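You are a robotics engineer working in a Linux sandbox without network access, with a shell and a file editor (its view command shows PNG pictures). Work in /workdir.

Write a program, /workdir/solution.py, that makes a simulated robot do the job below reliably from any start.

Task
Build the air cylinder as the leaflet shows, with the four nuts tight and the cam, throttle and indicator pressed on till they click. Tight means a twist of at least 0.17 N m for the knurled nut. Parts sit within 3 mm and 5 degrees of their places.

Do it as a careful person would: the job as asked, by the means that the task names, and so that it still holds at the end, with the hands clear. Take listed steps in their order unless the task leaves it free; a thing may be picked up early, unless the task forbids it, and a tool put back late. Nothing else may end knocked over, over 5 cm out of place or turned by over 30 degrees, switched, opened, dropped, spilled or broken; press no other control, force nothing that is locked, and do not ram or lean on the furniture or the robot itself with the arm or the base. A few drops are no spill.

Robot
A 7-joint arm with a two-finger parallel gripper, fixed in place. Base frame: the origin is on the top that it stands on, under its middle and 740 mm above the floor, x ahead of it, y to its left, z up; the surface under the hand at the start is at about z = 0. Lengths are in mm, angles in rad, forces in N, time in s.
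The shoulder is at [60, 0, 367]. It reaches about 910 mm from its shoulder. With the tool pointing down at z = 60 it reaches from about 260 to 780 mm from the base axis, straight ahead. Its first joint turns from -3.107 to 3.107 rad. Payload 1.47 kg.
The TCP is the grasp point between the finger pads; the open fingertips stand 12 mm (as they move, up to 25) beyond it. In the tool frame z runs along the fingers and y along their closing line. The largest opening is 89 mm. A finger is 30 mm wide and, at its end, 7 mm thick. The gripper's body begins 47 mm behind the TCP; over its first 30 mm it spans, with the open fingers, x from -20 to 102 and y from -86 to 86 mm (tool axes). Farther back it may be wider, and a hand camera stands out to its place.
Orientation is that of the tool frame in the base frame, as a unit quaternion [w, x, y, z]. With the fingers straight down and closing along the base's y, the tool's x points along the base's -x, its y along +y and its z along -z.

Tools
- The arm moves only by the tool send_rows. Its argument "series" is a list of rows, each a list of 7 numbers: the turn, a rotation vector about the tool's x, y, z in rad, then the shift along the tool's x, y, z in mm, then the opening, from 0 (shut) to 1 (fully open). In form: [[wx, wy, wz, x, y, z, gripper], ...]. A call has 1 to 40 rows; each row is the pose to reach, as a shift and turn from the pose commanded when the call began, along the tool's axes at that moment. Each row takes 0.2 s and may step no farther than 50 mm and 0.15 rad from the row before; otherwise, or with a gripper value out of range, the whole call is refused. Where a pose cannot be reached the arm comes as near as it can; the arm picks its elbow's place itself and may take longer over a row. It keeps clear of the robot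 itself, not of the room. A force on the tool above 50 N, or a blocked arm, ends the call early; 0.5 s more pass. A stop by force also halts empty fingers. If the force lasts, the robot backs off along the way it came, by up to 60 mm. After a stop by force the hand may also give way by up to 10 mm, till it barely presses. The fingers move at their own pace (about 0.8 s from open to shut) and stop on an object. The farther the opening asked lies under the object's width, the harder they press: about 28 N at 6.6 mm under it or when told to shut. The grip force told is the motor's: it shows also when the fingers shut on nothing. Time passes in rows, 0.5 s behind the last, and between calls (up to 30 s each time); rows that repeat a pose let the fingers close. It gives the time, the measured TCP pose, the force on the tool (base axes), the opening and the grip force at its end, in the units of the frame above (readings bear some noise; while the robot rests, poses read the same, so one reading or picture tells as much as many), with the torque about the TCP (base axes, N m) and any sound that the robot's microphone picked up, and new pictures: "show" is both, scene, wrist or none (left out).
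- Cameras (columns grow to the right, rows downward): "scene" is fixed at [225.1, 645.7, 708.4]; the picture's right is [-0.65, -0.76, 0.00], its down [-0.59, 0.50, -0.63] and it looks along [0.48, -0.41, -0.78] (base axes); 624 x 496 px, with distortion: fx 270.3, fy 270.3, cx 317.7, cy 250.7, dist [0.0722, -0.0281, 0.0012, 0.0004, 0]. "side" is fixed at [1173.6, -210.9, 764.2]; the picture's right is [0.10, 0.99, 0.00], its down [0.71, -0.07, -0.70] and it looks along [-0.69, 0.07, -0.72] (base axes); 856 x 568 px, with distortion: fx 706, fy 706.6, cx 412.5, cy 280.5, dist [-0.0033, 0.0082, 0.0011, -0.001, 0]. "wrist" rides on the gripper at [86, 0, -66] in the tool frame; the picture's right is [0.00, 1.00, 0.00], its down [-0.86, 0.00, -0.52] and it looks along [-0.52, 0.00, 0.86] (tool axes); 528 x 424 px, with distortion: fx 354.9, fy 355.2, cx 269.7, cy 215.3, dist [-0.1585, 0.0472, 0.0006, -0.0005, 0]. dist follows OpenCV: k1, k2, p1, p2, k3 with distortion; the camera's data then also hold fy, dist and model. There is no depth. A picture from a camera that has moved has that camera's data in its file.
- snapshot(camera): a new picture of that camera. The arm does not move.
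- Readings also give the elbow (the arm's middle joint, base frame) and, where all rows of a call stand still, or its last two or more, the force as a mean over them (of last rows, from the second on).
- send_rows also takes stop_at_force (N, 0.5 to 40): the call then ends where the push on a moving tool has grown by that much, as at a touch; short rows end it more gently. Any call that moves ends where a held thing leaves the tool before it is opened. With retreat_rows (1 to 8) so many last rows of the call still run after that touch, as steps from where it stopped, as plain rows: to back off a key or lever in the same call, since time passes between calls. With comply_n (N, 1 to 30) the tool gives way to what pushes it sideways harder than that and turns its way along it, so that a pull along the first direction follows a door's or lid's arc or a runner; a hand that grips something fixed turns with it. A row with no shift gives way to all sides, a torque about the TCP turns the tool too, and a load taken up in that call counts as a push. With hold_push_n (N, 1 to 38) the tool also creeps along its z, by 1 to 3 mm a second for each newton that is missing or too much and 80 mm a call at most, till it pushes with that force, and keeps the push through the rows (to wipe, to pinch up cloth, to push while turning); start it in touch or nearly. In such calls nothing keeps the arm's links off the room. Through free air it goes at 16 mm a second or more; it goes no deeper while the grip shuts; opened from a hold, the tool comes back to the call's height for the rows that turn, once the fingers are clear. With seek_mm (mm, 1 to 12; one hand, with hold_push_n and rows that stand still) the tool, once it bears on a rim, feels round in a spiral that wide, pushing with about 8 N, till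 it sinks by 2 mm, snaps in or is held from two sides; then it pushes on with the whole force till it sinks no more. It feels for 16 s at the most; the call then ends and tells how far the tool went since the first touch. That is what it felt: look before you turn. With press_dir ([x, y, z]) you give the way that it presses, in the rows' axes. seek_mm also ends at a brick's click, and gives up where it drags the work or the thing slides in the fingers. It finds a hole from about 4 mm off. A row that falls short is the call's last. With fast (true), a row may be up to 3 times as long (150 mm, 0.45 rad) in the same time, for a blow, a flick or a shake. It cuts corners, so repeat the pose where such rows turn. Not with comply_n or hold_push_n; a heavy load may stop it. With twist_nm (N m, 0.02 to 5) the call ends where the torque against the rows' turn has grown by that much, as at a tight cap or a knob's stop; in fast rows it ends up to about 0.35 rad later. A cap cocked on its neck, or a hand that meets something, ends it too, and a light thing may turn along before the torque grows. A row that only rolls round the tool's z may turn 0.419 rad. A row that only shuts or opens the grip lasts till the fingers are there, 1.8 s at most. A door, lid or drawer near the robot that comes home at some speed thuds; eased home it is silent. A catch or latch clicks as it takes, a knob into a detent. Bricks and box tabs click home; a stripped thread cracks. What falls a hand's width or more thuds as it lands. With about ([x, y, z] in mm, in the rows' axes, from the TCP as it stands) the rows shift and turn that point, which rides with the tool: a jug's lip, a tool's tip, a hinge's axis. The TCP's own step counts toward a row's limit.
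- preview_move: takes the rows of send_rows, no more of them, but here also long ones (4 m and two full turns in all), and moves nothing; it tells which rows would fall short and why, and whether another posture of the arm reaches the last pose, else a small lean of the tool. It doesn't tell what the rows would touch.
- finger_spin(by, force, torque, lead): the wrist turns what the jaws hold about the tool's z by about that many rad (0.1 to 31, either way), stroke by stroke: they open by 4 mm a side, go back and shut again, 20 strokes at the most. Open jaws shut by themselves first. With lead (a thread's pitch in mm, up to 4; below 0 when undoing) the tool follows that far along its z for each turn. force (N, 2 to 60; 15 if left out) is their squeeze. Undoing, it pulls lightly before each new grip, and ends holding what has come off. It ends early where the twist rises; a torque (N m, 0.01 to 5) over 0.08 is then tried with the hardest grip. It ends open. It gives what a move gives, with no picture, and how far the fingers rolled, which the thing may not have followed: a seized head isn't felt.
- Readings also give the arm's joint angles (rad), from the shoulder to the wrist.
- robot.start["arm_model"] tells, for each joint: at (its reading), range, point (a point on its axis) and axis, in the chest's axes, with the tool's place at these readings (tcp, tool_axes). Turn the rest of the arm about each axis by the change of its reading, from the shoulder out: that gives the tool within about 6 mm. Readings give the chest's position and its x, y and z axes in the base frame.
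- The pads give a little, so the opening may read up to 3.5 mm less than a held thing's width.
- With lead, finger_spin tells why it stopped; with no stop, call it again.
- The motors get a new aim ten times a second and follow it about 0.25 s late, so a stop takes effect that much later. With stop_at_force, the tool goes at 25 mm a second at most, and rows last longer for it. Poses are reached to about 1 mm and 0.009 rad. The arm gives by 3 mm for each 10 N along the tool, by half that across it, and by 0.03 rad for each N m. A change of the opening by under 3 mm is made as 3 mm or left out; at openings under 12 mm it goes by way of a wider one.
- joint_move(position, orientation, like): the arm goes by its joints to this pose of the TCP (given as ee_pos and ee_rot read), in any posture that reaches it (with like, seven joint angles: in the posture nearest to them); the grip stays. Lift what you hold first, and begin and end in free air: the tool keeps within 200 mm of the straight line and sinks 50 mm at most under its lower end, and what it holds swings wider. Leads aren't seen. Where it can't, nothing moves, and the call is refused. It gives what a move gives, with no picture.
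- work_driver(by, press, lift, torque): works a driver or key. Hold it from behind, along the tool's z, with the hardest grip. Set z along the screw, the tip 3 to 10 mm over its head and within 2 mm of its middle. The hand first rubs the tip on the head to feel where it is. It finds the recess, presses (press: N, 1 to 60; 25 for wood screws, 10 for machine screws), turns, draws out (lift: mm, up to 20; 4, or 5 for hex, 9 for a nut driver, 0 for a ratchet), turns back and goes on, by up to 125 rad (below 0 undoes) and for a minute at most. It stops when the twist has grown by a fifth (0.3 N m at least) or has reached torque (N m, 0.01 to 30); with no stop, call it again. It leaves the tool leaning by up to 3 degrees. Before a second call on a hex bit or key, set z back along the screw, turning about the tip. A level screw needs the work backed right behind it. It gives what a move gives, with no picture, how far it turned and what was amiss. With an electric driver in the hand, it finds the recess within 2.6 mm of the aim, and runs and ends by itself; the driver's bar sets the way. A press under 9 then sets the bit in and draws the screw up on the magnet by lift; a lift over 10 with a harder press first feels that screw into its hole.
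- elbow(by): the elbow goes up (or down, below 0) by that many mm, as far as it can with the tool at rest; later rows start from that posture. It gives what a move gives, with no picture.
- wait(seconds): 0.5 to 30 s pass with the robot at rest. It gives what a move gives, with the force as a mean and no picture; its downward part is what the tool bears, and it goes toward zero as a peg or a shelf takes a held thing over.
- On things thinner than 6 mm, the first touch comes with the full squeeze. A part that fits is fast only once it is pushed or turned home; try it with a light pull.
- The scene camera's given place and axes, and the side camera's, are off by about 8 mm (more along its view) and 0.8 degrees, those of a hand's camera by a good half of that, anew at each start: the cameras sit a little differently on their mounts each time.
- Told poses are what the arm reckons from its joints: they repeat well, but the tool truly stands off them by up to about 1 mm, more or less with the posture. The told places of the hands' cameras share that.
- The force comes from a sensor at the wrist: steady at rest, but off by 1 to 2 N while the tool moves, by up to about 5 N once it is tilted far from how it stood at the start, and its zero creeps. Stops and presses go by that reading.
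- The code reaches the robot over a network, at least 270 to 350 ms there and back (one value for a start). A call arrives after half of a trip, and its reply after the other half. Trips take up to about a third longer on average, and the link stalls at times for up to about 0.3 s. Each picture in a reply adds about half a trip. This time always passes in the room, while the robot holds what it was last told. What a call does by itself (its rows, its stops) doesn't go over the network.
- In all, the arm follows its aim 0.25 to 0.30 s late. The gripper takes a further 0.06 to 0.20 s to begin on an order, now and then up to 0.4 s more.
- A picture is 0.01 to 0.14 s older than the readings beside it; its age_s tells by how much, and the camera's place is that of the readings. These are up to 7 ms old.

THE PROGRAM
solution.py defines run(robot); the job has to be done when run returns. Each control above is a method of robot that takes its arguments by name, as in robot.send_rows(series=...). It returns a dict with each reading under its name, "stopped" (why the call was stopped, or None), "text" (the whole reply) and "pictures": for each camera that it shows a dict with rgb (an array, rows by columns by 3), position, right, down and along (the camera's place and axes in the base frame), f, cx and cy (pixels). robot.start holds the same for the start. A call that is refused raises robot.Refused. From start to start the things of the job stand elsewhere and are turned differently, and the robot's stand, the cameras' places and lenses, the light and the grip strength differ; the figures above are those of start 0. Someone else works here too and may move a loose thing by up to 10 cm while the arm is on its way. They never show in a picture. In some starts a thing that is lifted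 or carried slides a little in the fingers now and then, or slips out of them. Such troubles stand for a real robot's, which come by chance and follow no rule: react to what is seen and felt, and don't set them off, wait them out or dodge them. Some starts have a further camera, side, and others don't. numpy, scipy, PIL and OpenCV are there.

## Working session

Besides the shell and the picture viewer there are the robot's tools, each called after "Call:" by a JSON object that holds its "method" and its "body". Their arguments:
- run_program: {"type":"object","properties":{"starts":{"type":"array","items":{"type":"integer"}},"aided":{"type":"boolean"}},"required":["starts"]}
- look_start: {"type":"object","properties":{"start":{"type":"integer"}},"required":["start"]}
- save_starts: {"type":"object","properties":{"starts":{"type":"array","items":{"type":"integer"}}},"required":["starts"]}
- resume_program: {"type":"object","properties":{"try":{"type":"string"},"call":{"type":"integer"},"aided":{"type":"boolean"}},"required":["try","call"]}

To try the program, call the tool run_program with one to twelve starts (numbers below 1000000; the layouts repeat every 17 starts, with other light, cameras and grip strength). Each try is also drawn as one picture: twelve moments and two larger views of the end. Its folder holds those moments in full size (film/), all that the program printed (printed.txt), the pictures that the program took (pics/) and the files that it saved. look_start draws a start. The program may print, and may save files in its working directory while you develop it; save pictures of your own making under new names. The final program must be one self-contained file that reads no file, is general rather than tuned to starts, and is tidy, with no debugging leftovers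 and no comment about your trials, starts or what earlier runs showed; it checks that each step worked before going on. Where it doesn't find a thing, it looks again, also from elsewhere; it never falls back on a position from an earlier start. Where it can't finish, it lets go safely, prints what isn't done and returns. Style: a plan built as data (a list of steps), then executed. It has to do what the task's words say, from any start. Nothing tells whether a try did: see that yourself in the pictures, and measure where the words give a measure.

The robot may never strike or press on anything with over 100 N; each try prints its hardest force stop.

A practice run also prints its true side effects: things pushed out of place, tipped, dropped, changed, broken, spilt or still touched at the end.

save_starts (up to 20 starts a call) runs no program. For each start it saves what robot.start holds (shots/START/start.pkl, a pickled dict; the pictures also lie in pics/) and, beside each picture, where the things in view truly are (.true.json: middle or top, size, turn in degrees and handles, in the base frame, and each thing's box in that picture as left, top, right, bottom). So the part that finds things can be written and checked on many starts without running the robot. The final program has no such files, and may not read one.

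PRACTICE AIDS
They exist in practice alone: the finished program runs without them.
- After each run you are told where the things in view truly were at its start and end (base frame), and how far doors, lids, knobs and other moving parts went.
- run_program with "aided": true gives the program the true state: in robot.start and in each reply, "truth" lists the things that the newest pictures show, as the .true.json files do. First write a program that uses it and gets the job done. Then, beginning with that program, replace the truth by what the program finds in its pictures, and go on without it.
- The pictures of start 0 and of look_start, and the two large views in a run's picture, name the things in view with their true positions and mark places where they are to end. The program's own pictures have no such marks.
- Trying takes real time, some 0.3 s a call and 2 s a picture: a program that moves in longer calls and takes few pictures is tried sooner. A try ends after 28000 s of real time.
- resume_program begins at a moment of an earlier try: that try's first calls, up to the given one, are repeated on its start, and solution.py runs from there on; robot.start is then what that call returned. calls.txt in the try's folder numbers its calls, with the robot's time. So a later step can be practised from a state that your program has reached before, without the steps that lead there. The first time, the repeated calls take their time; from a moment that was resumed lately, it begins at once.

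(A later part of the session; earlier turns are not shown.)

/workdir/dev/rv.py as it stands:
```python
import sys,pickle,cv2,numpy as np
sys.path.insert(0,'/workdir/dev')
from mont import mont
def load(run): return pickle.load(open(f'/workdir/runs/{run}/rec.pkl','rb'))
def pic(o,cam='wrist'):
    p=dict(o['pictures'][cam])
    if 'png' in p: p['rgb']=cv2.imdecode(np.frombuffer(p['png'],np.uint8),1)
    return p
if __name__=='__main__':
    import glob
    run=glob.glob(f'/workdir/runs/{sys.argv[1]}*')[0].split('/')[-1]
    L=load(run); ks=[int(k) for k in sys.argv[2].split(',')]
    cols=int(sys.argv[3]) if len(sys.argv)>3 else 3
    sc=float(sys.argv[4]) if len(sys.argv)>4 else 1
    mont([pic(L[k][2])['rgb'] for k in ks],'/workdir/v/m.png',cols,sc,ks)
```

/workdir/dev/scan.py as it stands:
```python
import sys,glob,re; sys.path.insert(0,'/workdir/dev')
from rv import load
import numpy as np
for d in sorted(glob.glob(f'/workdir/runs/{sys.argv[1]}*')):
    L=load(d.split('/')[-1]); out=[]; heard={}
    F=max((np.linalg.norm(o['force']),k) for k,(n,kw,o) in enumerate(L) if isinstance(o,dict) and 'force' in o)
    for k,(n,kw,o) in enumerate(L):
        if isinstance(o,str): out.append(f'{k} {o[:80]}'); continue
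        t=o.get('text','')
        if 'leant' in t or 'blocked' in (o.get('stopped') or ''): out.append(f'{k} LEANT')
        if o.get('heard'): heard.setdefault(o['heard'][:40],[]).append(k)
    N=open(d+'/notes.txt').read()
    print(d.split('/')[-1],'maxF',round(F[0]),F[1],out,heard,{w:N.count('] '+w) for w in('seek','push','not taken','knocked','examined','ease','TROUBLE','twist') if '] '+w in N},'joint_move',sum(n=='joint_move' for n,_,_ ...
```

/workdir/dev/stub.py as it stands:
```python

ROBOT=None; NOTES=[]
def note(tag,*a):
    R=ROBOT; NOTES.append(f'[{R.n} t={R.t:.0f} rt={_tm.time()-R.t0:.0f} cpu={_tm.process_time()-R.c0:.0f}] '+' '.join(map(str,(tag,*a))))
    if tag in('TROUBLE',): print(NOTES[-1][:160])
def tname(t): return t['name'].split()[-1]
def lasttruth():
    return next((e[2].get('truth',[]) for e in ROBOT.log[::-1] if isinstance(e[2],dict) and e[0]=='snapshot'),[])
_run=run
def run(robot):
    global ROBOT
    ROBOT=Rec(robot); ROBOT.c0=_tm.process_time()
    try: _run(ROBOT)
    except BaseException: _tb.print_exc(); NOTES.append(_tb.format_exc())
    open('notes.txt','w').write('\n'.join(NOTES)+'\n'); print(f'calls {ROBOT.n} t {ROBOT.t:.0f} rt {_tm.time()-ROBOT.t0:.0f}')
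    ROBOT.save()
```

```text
[75 t=172 rt=239 cpu=22] TROUBLE the sleeve slipped out
[112 t=246 rt=330 cpu=26] TROUBLE the spring slipped out
[211 t=465 rt=581 cpu=37] TROUBLE the nut slipped out
[248 t=572 rt=727 cpu=66] TROUBLE the nut slipped out
[345 t=798 rt=1002 cpu=93] TROUBLE the nut slipped out
[429 t=1000 rt=1273 cpu=123] TROUBLE the nut slipped out
[497 t=1150 rt=1455 cpu=132] TROUBLE the nut slipped out
[563 t=1297 rt=1636 cpu=143] TROUBLE the bush slipped out
[628 t=1448 rt=1804 cpu=161] TROUBLE the bush slipped out
[671 t=1544 rt=1907 cpu=170] TROUBLE the cam slipped out
Traceback (most recent call last):
  File "solution.py", line 1963, in run
    try: _run(ROBOT)
         ~~~~^^^^^^^
  File "solution.py", line 1896, in run
    trouble = job.perform(step)
  File "solution.py", line 1993, in perform
    trouble = _perform(self, step)
  File "solution.py", line 1844, in perform
    step.action(self, step)
    ~~~~~~~~~~~^^^^^^^^^^^^
  File "solution.py", line 1785, in press_on
    self.bring(step)
    ~~~~~~~~~~^^^^^^
  File "solution.py", line 1683, in bring
    self.put_down(move.place)
    ~~~~~~~~~~~~~^^^^^^^^^^^^
  File "solution.py", line 1625, in put_down
    if self.feel(raised(place, 5)):
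       ~~~~~~~~~^^^^^^^^^^^^^^^^^^
  File "solution.py", line 1551, in feel
    free = self.arm.go(goal, step, rest=1, stop_at_force=force)
  File "solution.py", line 869, in go
    return self.follow([blend(self.aim, pose, k / count) for k in range(1, count + 1)] + [pose] * rest, **options)
           ~~~~~~~~~~~^^^^^^^^^^^^^^^^^^^^^^^^^^^^^^^^^^^^^^^^^^^^^^^^^^^^^^^^^^^^^^^^^^^^^^^^^^^^^^^^^^^^^^^^^^^^
  File "solution.py", line 856, in follow
    self.command(self.robot.send_rows, series=[self.row(pose) for pose in some], **options)
    ~~~~~~~~~~~~^^^^^^^^^^^^^^^^^^^^^^^^^^^^^^^^^^^^^^^^^^^^^^^^^^^^^^^^^^^^^^^^^^^^^^^^^^^
  File "solution.py", line 842, in command
    self.read(control(**arguments))
              ~~~~~~~^^^^^^^^^^^^^
  File "solution.py", line 1931, in call
    if _tm.time() - s.t0 > LIMIT_S or s.n > LIMIT_CALLS: raise Watchdog()
                                                         ^^^^^^^^^^^^^^^^
<run_path>.Watchdog
calls 698 t 1618 rt 2006
```

```bash
cd /workdir; ls; ls runs | tail -20; wc -l src/*; cat mk.sh
```

```text
cache
dev
mk.sh
pics
runs
shots
solution.py
src
src_018
start0
tab.py
v
026_start244
026_start245
026_start246
026_start247
026_start248
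026_start249
026_start252
026_start254
027_start255
027_start256
027_start257
027_start258
027_start260
027_start261
027_start263
027_start264
027_start265
027_start268
027_start269
027_start270
  117 src/p1_geom.py
  176 src/p2_shape.py
  181 src/p3_view.py
  279 src/p4_find.py
  152 src/p5_arm.py
  352 src/p6_plan.py
  250 src/p7_look.py
  400 src/p8_job.py
 1907 total
#!/bin/sh
# dev build: sources + recorder + extras;   "final": sources without DEV lines
if [ "$1" = final ]; then cat src/p[1-8]*.py | grep -v '# DEV$' > /tmp/sol.py
else cat src/p[1-8]*.py dev/h_rec.py dev/stub.py "$@" > /tmp/sol.py; fi
cp /tmp/sol.py solution.py; python -c "import solution"
```

```bash
cd /workdir; python dev/scan.py 027 2>&1 | tail -80
```

```text
027_start255 maxF 12 373 [] {'thud': [111, 176]} {'seek': 6, 'push': 6, 'not taken': 1, 'knocked': 3, 'examined': 10, 'TROUBLE': 8} joint_move 5
027_start256 maxF 5 278 [] {'thud': [547], 'snap': [581, 639], 'thud, thud, thud, thud': [652]} {'seek': 1, 'push': 6, 'not taken': 3, 'examined': 12, 'TROUBLE': 10} joint_move 7
027_start257 maxF 7 469 [] {'thud': [132, 239, 517]} {'seek': 1, 'push': 3, 'not taken': 5, 'knocked': 2, 'examined': 16, 'TROUBLE': 9} joint_move 11
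027_start258 maxF 6 591 [] {'thud': [247]} {'push': 1, 'not taken': 1, 'knocked': 1, 'examined': 19, 'TROUBLE': 11} joint_move 5
027_start260 maxF 9 557 [] {'thud': [147, 241, 515], 'snap': [563, 622]} {'seek': 3, 'push': 4, 'not taken': 2, 'examined': 14, 'TROUBLE': 12} joint_move 6
027_start261 maxF 5 485 [] {'thud': [315, 532, 687], 'snap': [629, 674]} {'push': 3, 'not taken': 2, 'knocked': 1, 'examined': 14, 'TROUBLE': 10} joint_move 5
027_start263 maxF 7 534 [] {'thud': [69, 591], 'snap': [687]} {'seek': 1, 'push': 2, 'not taken': 2, 'knocked': 1, 'examined': 13, 'TROUBLE': 10} joint_move 5
027_start264 maxF 11 685 [] {'thud, thud': [148], 'thud': [570, 635, 636], 'snap': [622, 691]} {'seek': 3, 'push': 3, 'knocked': 1, 'examined': 12, 'ease': 1, 'TROUBLE': 12} joint_move 7
027_start265 maxF 7 586 [] {'snap': [527, 585, 669], 'thud': [600]} {'seek': 2, 'push': 4, 'not taken': 1, 'examined': 11, 'TROUBLE': 11} joint_move 12
027_start268 maxF 4 269 [] {'thud': [94, 285, 286, 486]} {'seek': 1, 'push': 2, 'not taken': 1, 'examined': 22, 'TROUBLE': 9} joint_move 4
027_start269 maxF 6 457 [] {'thud': [90, 211]} {'push': 2, 'not taken': 1, 'knocked': 1, 'examined': 19, 'TROUBLE': 11} joint_move 5
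027_start270 maxF 7 406 [] {'thud': [210, 562, 670]} {'push': 1, 'knocked': 9, 'examined': 12, 'TROUBLE': 10} joint_move 7
```

```bash
cd /workdir; cp -r src /tmp/src_027; ./mk.sh final; wc solution.py; sed -n 1,480p solution.py
```

```text
 1881 11208 91546 solution.py
"""Builds the air cylinder of the leaflet, guided by the wrist camera and the force sensor.

Lengths are in mm, angles in rad, forces in N and twists in N m. A pose is a 4 x 4 matrix in the
robot's base frame. A part's own frame has its origin in the middle of its foot and z along its axis.
"""
import contextlib
import functools
import itertools
import math
from dataclasses import dataclass, field, replace

import cv2
import numpy as np
from scipy.optimize import least_squares
from scipy.spatial.transform import Rotation

# ---------------------------------------------------------------- poses

UP = np.array([0.0, 0.0, 1.0])
QUARTER = math.pi / 2


def unit(v):
    v = np.asarray(v, float)
    return v / np.linalg.norm(v)


def wrap(angle):
    return (angle + math.pi) % math.tau - math.pi


def heading(v):
    return math.atan2(v[1], v[0])


def toward(angle):
    return np.array([math.cos(angle), math.sin(angle), 0.0])


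def apart(a, b):
    """The level distance between two points."""
    return math.hypot(a[0] - b[0], a[1] - b[1])


def frame(at=(0, 0, 0), turn=(0, 0, 0)):
    """A pose from a place and a rotation vector or matrix."""
    pose = np.eye(4)
    turn = np.array(turn, float)
    pose[:3, :3] = turn if turn.ndim == 2 else cv2.Rodrigues(turn)[0]
    pose[:3, 3] = at
    return pose


def twist(x):
    return frame(x[:3], x[3:6])


def planar(x, y, yaw=0.0, z=0.0):
    return frame((x, y, z), (0, 0, yaw))


def flat(pose):
    """The pose on the table that is nearest to a pose."""
    return planar(*pose[:2, 3], heading(pose[:3, 0]))


def inverse(pose):
    back = pose[:3, :3].T
    return frame(-back @ pose[:3, 3], back)


def apply(pose, points):
    return np.asarray(points, float) @ pose[:3, :3].T + pose[:3, 3]


def rotvec(pose):
    return Rotation.from_matrix(pose[:3, :3]).as_rotvec()


def squared_up(columns):
    return Rotation.from_matrix(np.column_stack(columns)).as_matrix()


def shifted(pose, by):
    return frame(by) @ pose


def raised(pose, by):
    return shifted(pose, UP * by)


def blend(a, b, share):
    step = inverse(a) @ b
    return a @ frame(step[:3, 3] * share, rotvec(step) * share)


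def alike(a, b, shift=15, turn=0.25):
    step = inverse(a) @ b
    return np.linalg.norm(step[:3, 3]) < shift and np.linalg.norm(rotvec(step)) < turn


def tilt_of(pose):
    return math.acos(np.clip(pose[2, 2], -1, 1))


def hand_pose(at, yaw, pitch=0.0):
    """Fingers down, camera side towards yaw; a positive pitch raises the camera side."""
    x = toward(yaw) * math.cos(pitch) + UP * math.sin(pitch)
    z = toward(yaw) * math.sin(pitch) - UP * math.cos(pitch)
    return frame(at, np.column_stack([x, np.cross(z, x), z]))


def yaw_and_pitch(pose):
    yaw = heading(pose[:3, 1]) + QUARTER
    return wrap(yaw), math.atan2(pose[:3, 2] @ toward(yaw), -pose[2, 2])


# ---------------------------------------------------------------- shapes

def circle(x, y, z, r, count):
    a = np.linspace(0, math.tau, count, endpoint=False)
    return np.c_[x + r * np.cos(a), y + r * np.sin(a), z + 0 * a]


class Shape:
    """The edges of a thing that show in pictures, and the solids that it is made of."""

    def __init__(self, rings=(), walls=(), lines=(), cylinders=(), boxes=()):
        self.cylinders = np.reshape(cylinders, (-1, 5)).astype(float)  # x, y, z0, z1, r
        self.boxes = np.reshape(boxes, (-1, 3, 2)).astype(float)       # low and high of x, y, z
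        self.hulls = [np.vstack([circle(x, y, z, r, 16) for z in (z0, z1)]) for x, y, z0, z1, r in self.cylinders]
        self.hulls += [np.array(list(itertools.product(*box))) for box in self.boxes]
        self.corners = np.vstack(self.hulls)
        points, tangents = [np.zeros((0, 3))], [np.zeros((0, 3))]
        for x, y, z, r in rings:
            points.append(circle(x, y, z, r, int(10 + 2 * r)))
            tangents.append(np.cross(UP, points[-1] - (x, y, z)) / r)
        for a, b in np.array(list(lines), float):
            count = int(3 + min(np.linalg.norm(b - a) / 5, 25))
            points.append(np.linspace(a, b, count + 2)[1:-1])
            tangents.append(np.tile(unit(b - a), (count, 1)))
        levels = [(x, y, z, r, side) for x, y, z0, z1, r in walls for side in (-1, 1)
                  for z in np.linspace(z0, z1, int(5 + (z1 - z0) / 6))[1:-1]]
        self.levels = np.reshape(levels, (-1, 5))
        self.points = np.vstack(points)
        self.tangents = np.vstack(tangents + [np.tile(UP, (len(levels), 1))])

    def edges(self, eye):
        """Points on the edges, with the outlines of round walls as seen from eye."""
        x, y, z, r, side = self.levels.T
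        dx, dy = eye[0] - x, eye[1] - y
        a = np.arctan2(dy, dx) + side * np.arccos(r / np.maximum(np.hypot(dx, dy), r))
        return np.vstack([self.points, np.c_[x + r * np.cos(a), y + r * np.sin(a), z]])

    def hides(self, eye, points, grow):
        """Which points lie behind the solids, these grown by a margin."""
        ray = points - eye
        ray[np.abs(ray) < 1e-9] = 1e-9
        hidden = np.zeros(len(points), bool)
        for x, y, z0, z1, r in self.cylinders:
            off = eye[:2] - (x, y)
            a, b = (ray[:, :2] ** 2).sum(1), ray[:, :2] @ off
            root = np.sqrt(np.maximum(b * b - a * (off @ off - (r + grow) ** 2), 0))
            ends = (np.array([[z0 - grow], [z1 + grow]]) - eye[2]) / ray[:, 2]
            hidden |= (np.maximum(np.maximum((-b - root) / a, ends.min(0)), 0)
                       < np.minimum(np.minimum((root - b) / a, ends.max(0)), 1))
        for box in self.boxes:
            ends = ((box + (-grow, grow)).T - eye)[:, None] / ray
            hidden |= np.maximum(ends.min(0).max(1), 0) < np.minimum(ends.max(0).min(1), 1)
        return hidden


def rectangle(x0, x1, y0, y1, z):
    corners = [(x0, y0, z), (x1, y0, z), (x1, y1, z), (x0, y1, z)]
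    return list(zip(corners, corners[1:] + corners[:1]))


def turned(steps, rings=()):
    """A turned part from its steps (z0, z1, radius) and further rings (z, radius)."""
    rings = [(z, r) for z0, z1, r in steps for z in (z0, z1)] + list(rings)
    steps = [(0, 0, *step) for step in steps]
    return Shape(rings=[(0, 0, z, r) for z, r in rings], walls=steps, cylinders=steps)


# In the frame of the cylinder's base, z is the cylinder's axis and the ports lie towards -y.
AXIS = (0, 0)
RODS = [(-28, 28), (28, -28), (28, 28), (-28, -28)]
THROTTLE_PORT, INDICATOR_PORT = (-22, -62), (22, -62)
PORTS = [THROTTLE_PORT, INDICATOR_PORT]
BLOCK_TOP, PORT_TOP, ROD_TOP = 29, 46, 126

BASE = Shape(
    rings=[(*port, PORT_TOP, 8) for port in PORTS] + [(*rod, ROD_TOP, 2.2) for rod in RODS]
    + [(*THROTTLE_PORT, PORT_TOP, 4.8), (*INDICATOR_PORT, PORT_TOP, 3.8), (*AXIS, 32.6, 19.3)],
    walls=[(*rod, BLOCK_TOP, 113, 2.7) for rod in RODS] + [(*port, BLOCK_TOP, 41, 8.5) for port in PORTS],
    lines=rectangle(-54.5, 54.5, -84.5, 54.5, 7.6) + rectangle(-38, 38, -78, 38, 27.8),
    cylinders=[(*rod, BLOCK_TOP, ROD_TOP, 2.8) for rod in RODS]
    + [(*port, BLOCK_TOP, PORT_TOP, 8) for port in PORTS] + [(*AXIS, BLOCK_TOP, 32.6, 19.3)],
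    boxes=[(-54.5, 54.5, -84.5, 54.5, 0, 7.6), (-38, 38, -78, 38, 7.6, 27.8)])

CAP = Shape(
    rings=[(*AXIS, 35, 14), (*AXIS, 35, 8.3), (*AXIS, 19, 14)] + [(*rod, 19, 3.65) for rod in RODS],
    walls=[(*AXIS, 19, 35, 14)],
    lines=rectangle(-38, 38, -38, 38, 5) + rectangle(-38, 38, -38, 38, 19),
    cylinders=[(*AXIS, 19, 35, 14), (*AXIS, 0, 5, 19.5)], boxes=[(-38, 38, -38, 38, 5, 19)])

HOLDER = Shape(lines=rectangle(-45, 45, -16, 16, 18) + rectangle(-45, 45, -16, 16, 0),
               boxes=[(-45, 45, -16, 16, 0, 18)])

# The leaflet stands on its x axis and leans back along y, towards the wall.
LEAFLET = Shape(boxes=[(-212, 212, 15 * k, 195, 0, 30 * (k + 1)) for k in range(9)])
SHEET = Shape(lines=itertools.pairwise([(-210, 133, 265), (-210, 0, 1), (0, 0, 1), (210, 0, 1), (210, 133, 265), (-210, 133, 265)]),
              boxes=[(-200, 200, 140, 190, 0, 2)])
WALL = Shape(boxes=[(-1500, 1500, 0, 900, 0, 900)])

# The robot and a post stand on a plate that overhangs a round pedestal.
PEDESTAL = Shape(cylinders=[(0, 0, 0, 70, 112), (60, 0, 100, 370, 62), (-105, 165, 100, 1200, 28)])
PLATE = Shape(boxes=[(-135, 135, -140, 220, 68, 100)])


@dataclass(frozen=True)
class Grip:
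    station: float          # the place on the part's axis that comes between the pads
    width: float


@dataclass(frozen=True)
class Kind:
    shape: Shape
    height: float
    colours: tuple          # of the shape's solids; it is first looked for by the first
    tilts: tuple = (0,)     # of its axis, in degrees, at which it can rest: the usual first, on its side last
    grips: tuple = ()
    tips: float = None      # where the fingertips are when it is set in place from straight above
    count: int = 1

    def resting(self, at, yaw, tilt):
        """Its pose when it rests on the level of at, with its middle above at and leaning towards yaw."""
        pose = planar(0, 0, yaw) @ frame(turn=(0, tilt, 0))
        x, y, _ = apply(pose, UP * self.height / 2)
        return shifted(pose, np.subtract(at, (x, y, apply(pose, self.shape.corners)[:, 2].min())))


KINDS = {
    "holder": Kind(HOLDER, 18, ("grey",)),
    "cap": Kind(CAP, 35, ("blue",) * 3, (0, 180, 90), (Grip(14, 76), Grip(31, 28)), 8),
    "piston": Kind(turned([(0, 16, 19.5), (16, 118, 5), (118, 126.7, 3.4)]), 128, ("yellow", None, None), (0, 89, 98.3),
                   (Grip(50, 10), Grip(75, 10), Grip(105, 10)), 92),
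    "cam": Kind(turned([(0, 14, 11), (14, 23, 6)]), 23, ("red",) * 2, (0, 180, 90), (Grip(9, 22), Grip(15, 22), Grip(3, 22)), 3),
    "sleeve": Kind(turned([(0, 20, 10)], [(20, 5.7)]), 20, ("orange",), (0, 90), (Grip(11, 20), Grip(16, 20)), 7),
    "barrel": Kind(turned([(0, 70, 23.5)], [(70, 20)]), 70, ("glass",), (0, 90), (Grip(40, 47), Grip(55, 47)), 48),
    "indicator": Kind(turned([(13.2, 33.4, 8), (0, 13.2, 2.9), (33.4, 36.7, 6.5)], [(41, 2.3)]), 41,
                      ("teal", "grey", None), (90,), (Grip(27, 16),)),
    "throttle": Kind(turned([(13.5, 35.4, 8.55), (0, 13.5, 4), (40.7, 48, 5.9)]), 48, ("grey", "grey", "brass"), (90,),
                     (Grip(28, 17),)),
    "bush": Kind(turned([(14, 24, 11), (0, 14, 7.85)], [(24, 5.5)]), 24, ("bronze",) * 2, (0, 180, 77, 90),
                 (Grip(19, 22), Grip(23, 22), Grip(15, 22)), 14),
    "spring": Kind(turned([(1, 42, 17.6)], [(42, 15.6)]), 43, ("grey",), (0, 90), (Grip(24, 36),), 26),
    "nut": Kind(turned([(5.2, 17, 10.9), (0, 5.2, 6.3)], [(0, 3.5), (17, 3.5)]), 17, ("dark",) * 2, (0, 180, 47, 90),
                (Grip(11, 22), Grip(16, 22), Grip(6.5, 22)), 7, count=4),
}

MAX_GAP = 88.9


def fingertips(gap):
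    """How far the fingertips stand beyond the TCP; the jaws swing on 55 mm links."""
    return math.sqrt(55 ** 2 - (gap / 2 - 9) ** 2) - 29.8


def finger_boxes(gap, tip):
    layers = [(16, 7, 0, 40), (11, 13, 6, 45), (14, 19, 38, 55), (10, 44, 52, 80)]
    return [(-wide, wide, *sorted((side * gap / 2, side * (gap / 2 + thick))), tip - top, tip - foot)
            for wide, thick, foot, top in layers for side in (-1, 1)]


@functools.cache
def hand_points(gap, shut_to=None):
    """Points on the hand and its camera; with shut_to the fingers are as long as they get in shutting."""
    boxes = finger_boxes(gap, fingertips(gap if shut_to is None else shut_to)) + [
        (-22, 22, -55, 55, -77, -47), (-31, 31, -55, 55, -120, -77), (-41, 41, -50, 50, -160, -120),
        (-57, -30, -22, 22, -128, -78), (68, 117, -28, 28, -110, -55), (35, 80, -10, 10, -138, -95),
        (-46, 46, -46, 46, -295, -160)]
    points = []
    for box in np.reshape(boxes, (-1, 3, 2)).astype(float):
        grid = np.array(list(itertools.product(*(np.linspace(a, b, int((b - a) / 8) + 2) for a, b in box))))
        points.append(grid[np.isin(grid[:, 0], box[0]) | (grid[:, 2] == box[2, 1])])
    return np.vstack(points)


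EMPTY_HAND = np.vstack([hand_points(gap) for gap in (0, 45, MAX_GAP)])


# ---------------------------------------------------------------- pictures

TOLD_MOUNT = frame((86, 0, -66), squared_up([(0, 1, 0), (-0.8557, 0, -0.5175), (-0.5175, 0, 0.8557)]))
TABLE_GREEN = np.array([105, 128, 107], np.float32)

# A colour is a range of warmth, of greenness and of lightness, as logarithms of ratios to the table's colour.
COLOURS = {
    "table": ((-0.05, 0.05), (-0.045, 0.06), (-1.2, 0.7)),
    "glass": ((-0.3, -0.055), (-0.1, 0.08), (-0.9, 0.15)),
    "blue": ((-9, -0.45), (-0.5, 0.07), (-1.6, 1)),
    "teal": ((-9, -0.35), (0.1, 9), (-1.3, 1)),
    "red": ((0.4, 9), (-9, -0.45), (-9, 1)),
    "yellow": ((0.45, 9), (0.1, 9), (-9, 1)),
    "brass": ((0.3, 9), (-0.08, 9), (-1.5, 1)),
    "orange": ((0.75, 9), (-0.42, 0.13), (-9, 1)),
    "bronze": ((0.22, 0.9), (-0.35, 0.14), (-1.6, 1)),
    "grey": ((-0.15, 0.25), (-0.3, -0.045), (-9, 1.3)),
    "dark": ((-0.08, 0.25), (-0.3, -0.04), (-9, -0.3)),
    "white": ((-0.15, 0.25), (-0.3, -0.08), (0.05, 1.3)),
}


class Camera:
    """What is learnt of the wrist camera: how it sits on the hand, and how it renders the table's green."""

    def __init__(self):
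        self.mount = TOLD_MOUNT
        self.offsets, self.greens = [], []

    def view(self, picture, tcp, gap):
        axes = squared_up([picture["right"], picture["down"], picture["along"]])
        tool = frame(picture["position"], axes) @ inverse(TOLD_MOUNT)
        self.offsets.append(tcp - tool[:3, 3])
        samples = picture["rgb"][::4, ::4].reshape(-1, 3).astype(np.float32)
        red, green, blue = samples.T
        samples = samples[(green > 1.1 * red) & (green > 1.05 * blue) & (green > 50)]
        if len(samples) > 400 or not self.greens:
            self.greens.append(np.median(samples, axis=0) if len(samples) else TABLE_GREEN)
        cast = np.median([seen / seen[1] for seen in self.greens[:12]], axis=0)
        return View(self, picture, shifted(tool, np.median(self.offsets, axis=0)), gap, cast * self.greens[-1][1])


class View:
    """A picture of the wrist camera, with the pose of the tool that it was taken from."""

    def __init__(self, camera, picture, tool, gap, green):
        self.camera, self.tool, self.green = camera, tool, green
        self.lens = np.array([[picture["f"], 0, picture["cx"]], [0, picture["fy"], picture["cy"]], [0, 0, 1]])
        self.dist = np.array(picture["dist"], float)
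        self.image = cv2.GaussianBlur(picture["rgb"].astype(np.float32), (0, 0), 0.6)
        self.size = self.image.shape[1::-1]
        self.fingers = Shape(boxes=finger_boxes(gap, fingertips(gap)))
        self.masks = {}

    @property
    def pose(self):
        return self.tool @ self.camera.mount

    def tones(self):
        balanced = cv2.GaussianBlur(self.image, (0, 0), 0.8) * (TABLE_GREEN / self.green)
        red, green, blue = np.log((balanced + 6) / (TABLE_GREEN + 6)).transpose(2, 0, 1)
        return np.dstack([red - blue, green - (red + blue) / 2, green])

    def shows(self, colour):
        """Which pixels have a colour."""
        if colour not in self.masks:
            self.masks[colour] = cv2.inRange(self.tones, *np.array(COLOURS[colour], float).T) > 0
        return self.masks[colour]

    def glare(self):
        """Which pixels are too bright to tell their colour."""
        return self.image.max(2) > 248

    def clear_of(self, solids, level=0):
        """Which pixels show a level past the fingers and these solids."""
        grid = np.dstack(np.meshgrid(*(np.arange(1.5, count, 4) for count in self.size)))
        eye, points = self.pose[:3, 3], self.onto(grid, level + 4)
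        hidden = np.zeros(len(points), bool)
        for shape, pose in [(self.fingers, self.tool), *solids]:
            key = shape, pose.tobytes(), eye.tobytes(), level
            if key not in self.masks:
                self.masks[key] = shape.hides(apply(inverse(pose), eye), apply(inverse(pose), points), 2.5)
            hidden |= self.masks[key]
        return cv2.resize(hidden.reshape(grid.shape[:2]).view(np.uint8), self.size, interpolation=cv2.INTER_NEAREST) == 0

    def pixels(self, points):
        """Where points in the camera's frame show."""
        x, y = (points[:, :2] / np.maximum(points[:, 2:], 1)).T
        k1, k2, p1, p2, k3 = self.dist
        r = np.minimum(x * x + y * y, 2)
        gain = 1 + r * (k1 + r * (k2 + r * k3))
        return np.c_[x * gain + 2 * p1 * x * y + p2 * (r + 2 * x * x),
                     y * gain + 2 * p2 * x * y + p1 * (r + 2 * y * y)] @ self.lens[:2, :2] + self.lens[:2, 2]

    def project(self, points):
        return self.pixels(apply(inverse(self.pose), points))

    def scale(self, point):
        """Pixels to the millimetre at a point."""
        return self.lens[0, 0] / np.linalg.norm(point - self.pose[:3, 3])

    def sees(self, points):
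        """Which points are in the picture and not behind a finger."""
        local = apply(inverse(self.pose), points)
        u, v = self.pixels(local).T
        columns, rows = self.size
        return ((local[:, 2] > 20) & (u > 3) & (u < columns - 4) & (v > 3) & (v < rows - 4)
                & ~self.fingers.hides(self.camera.mount[:3, 3], apply(self.camera.mount, local), 0.7))

    def onto(self, pixels, z):
        """Where the rays through these pixels meet the level z."""
        flat = cv2.undistortPoints(np.reshape(pixels, (-1, 1, 2)).astype(float), self.lens, self.dist)[:, 0]
        rays, eye = np.c_[flat, np.ones(len(flat))] @ self.pose[:3, :3].T, self.pose[:3, 3]
        return eye + rays * ((z - eye[2]) / np.minimum(rays[:, 2], -0.05))[:, None]

    def outline(self, shape, pose):
        """The pixels of a shape's edge points."""
        local = inverse(self.pose) @ pose
        return self.pixels(apply(local, shape.edges(inverse(local)[:3, 3])))

    def find_edges(self, shape, pose, reach, others=()):
        """Look across each edge of a shape for the nearest strong change of colour."""
        eye = self.pose[:3, 3]
        own_eye = apply(inverse(pose), eye)
        own = shape.edges(own_eye)
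        points = apply(pose, own)
        seen = self.sees(points) & ~shape.hides(own_eye, own, -0.3)
        for other, place in others:
            seen &= ~other.hides(apply(inverse(place), eye), apply(inverse(place), points), 0.3)
        at = self.project(points)
        along = self.project(apply(pose, own + 0.1 * shape.tangents)) - at
        along /= np.linalg.norm(along, axis=1, keepdims=True) + 1e-9
        across = along[:, ::-1] * (1, -1)
        steps = np.arange(-reach - 1, reach + 1.01, 0.25)
        grid = at[:, None] + across[:, None] * steps[:, None]
        profile = np.mean([cv2.remap(self.image, (grid + k * along[:, None]).astype(np.float32), None,
                                     cv2.INTER_CUBIC, borderMode=cv2.BORDER_REPLICATE) for k in (-1, 0, 1)], 0)
        slope = np.linalg.norm(profile[:, 4:] - profile[:, :-4], axis=2)
        before, here, after, steps = slope[:, :-2], slope[:, 1:-1], slope[:, 2:], steps[3:-3]
        merit = here * ((here >= before) & (here > after)) * np.exp(-(steps / reach) ** 2)
        best = np.arange(len(at)), merit.argmax(1)
        bend = np.minimum(before[best] - 2 * here[best] + after[best], -1e-6)
        offset = steps[best[1]] + np.clip(0.125 * (before[best] - after[best]) / bend, -0.25, 0.25)
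        weight = seen * (merit[best] > 0) * np.clip((here[best] - 2.5) / 8, 0, 1)
        return at + across * offset[:, None], across, weight, seen


@dataclass
class Fit:
    x: np.ndarray
    match: float            # share of the visible edge points that lie on an edge of the picture
    count: int              # visible edge points


def fit(sightings, guess, spread, reaches=(6, 4, 2.5, 1.5), others=()):
    """Adjust x till the shapes of sightings(x), each (view, shape, pose), lie on the pictures' edges."""
    x = guess = np.array(guess, float)
    stiffness = np.diag(0.25 / np.square(spread))
    nudges = np.diag(np.minimum(spread, 1) * 1e-3)
    for reach in reaches:
        found = [view.find_edges(shape, pose, reach, others) for view, shape, pose in sightings(x)]
        target, across, weight, seen = (np.concatenate(column) for column in zip(*found))

        def misses(at):
            drawn = np.vstack([view.outline(shape, pose) for view, shape, pose in sightings(at)])
            return ((drawn - target) * across).sum(1)

        miss = misses(x)
        slopes = np.column_stack([(misses(x + nudge) - miss) / nudge.sum() for nudge in nudges])
        step = np.zeros(len(x))
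        for scale in np.maximum(0.6 * reach * 0.8 ** np.arange(10), 0.4):
            trust = weight / (1 + ((miss + slopes @ step) / scale) ** 2) ** 2
            step = -np.linalg.solve(slopes.T @ (slopes * trust[:, None]) + stiffness,
                                    slopes.T @ (trust * miss) + stiffness @ (x - guess))
        x = x + step
    close = np.abs(miss + slopes @ step) < 0.7
    return Fit(x, float((weight * close).sum() / max(seen.sum(), 1)), int(seen.sum()))


# ---------------------------------------------------------------- the table

class Terrain:
    """The height of what stands at each place of the table, all things widened by a margin."""

    CORNER, SIZE = np.array([-300, -1100]), (2200, 1500)
```

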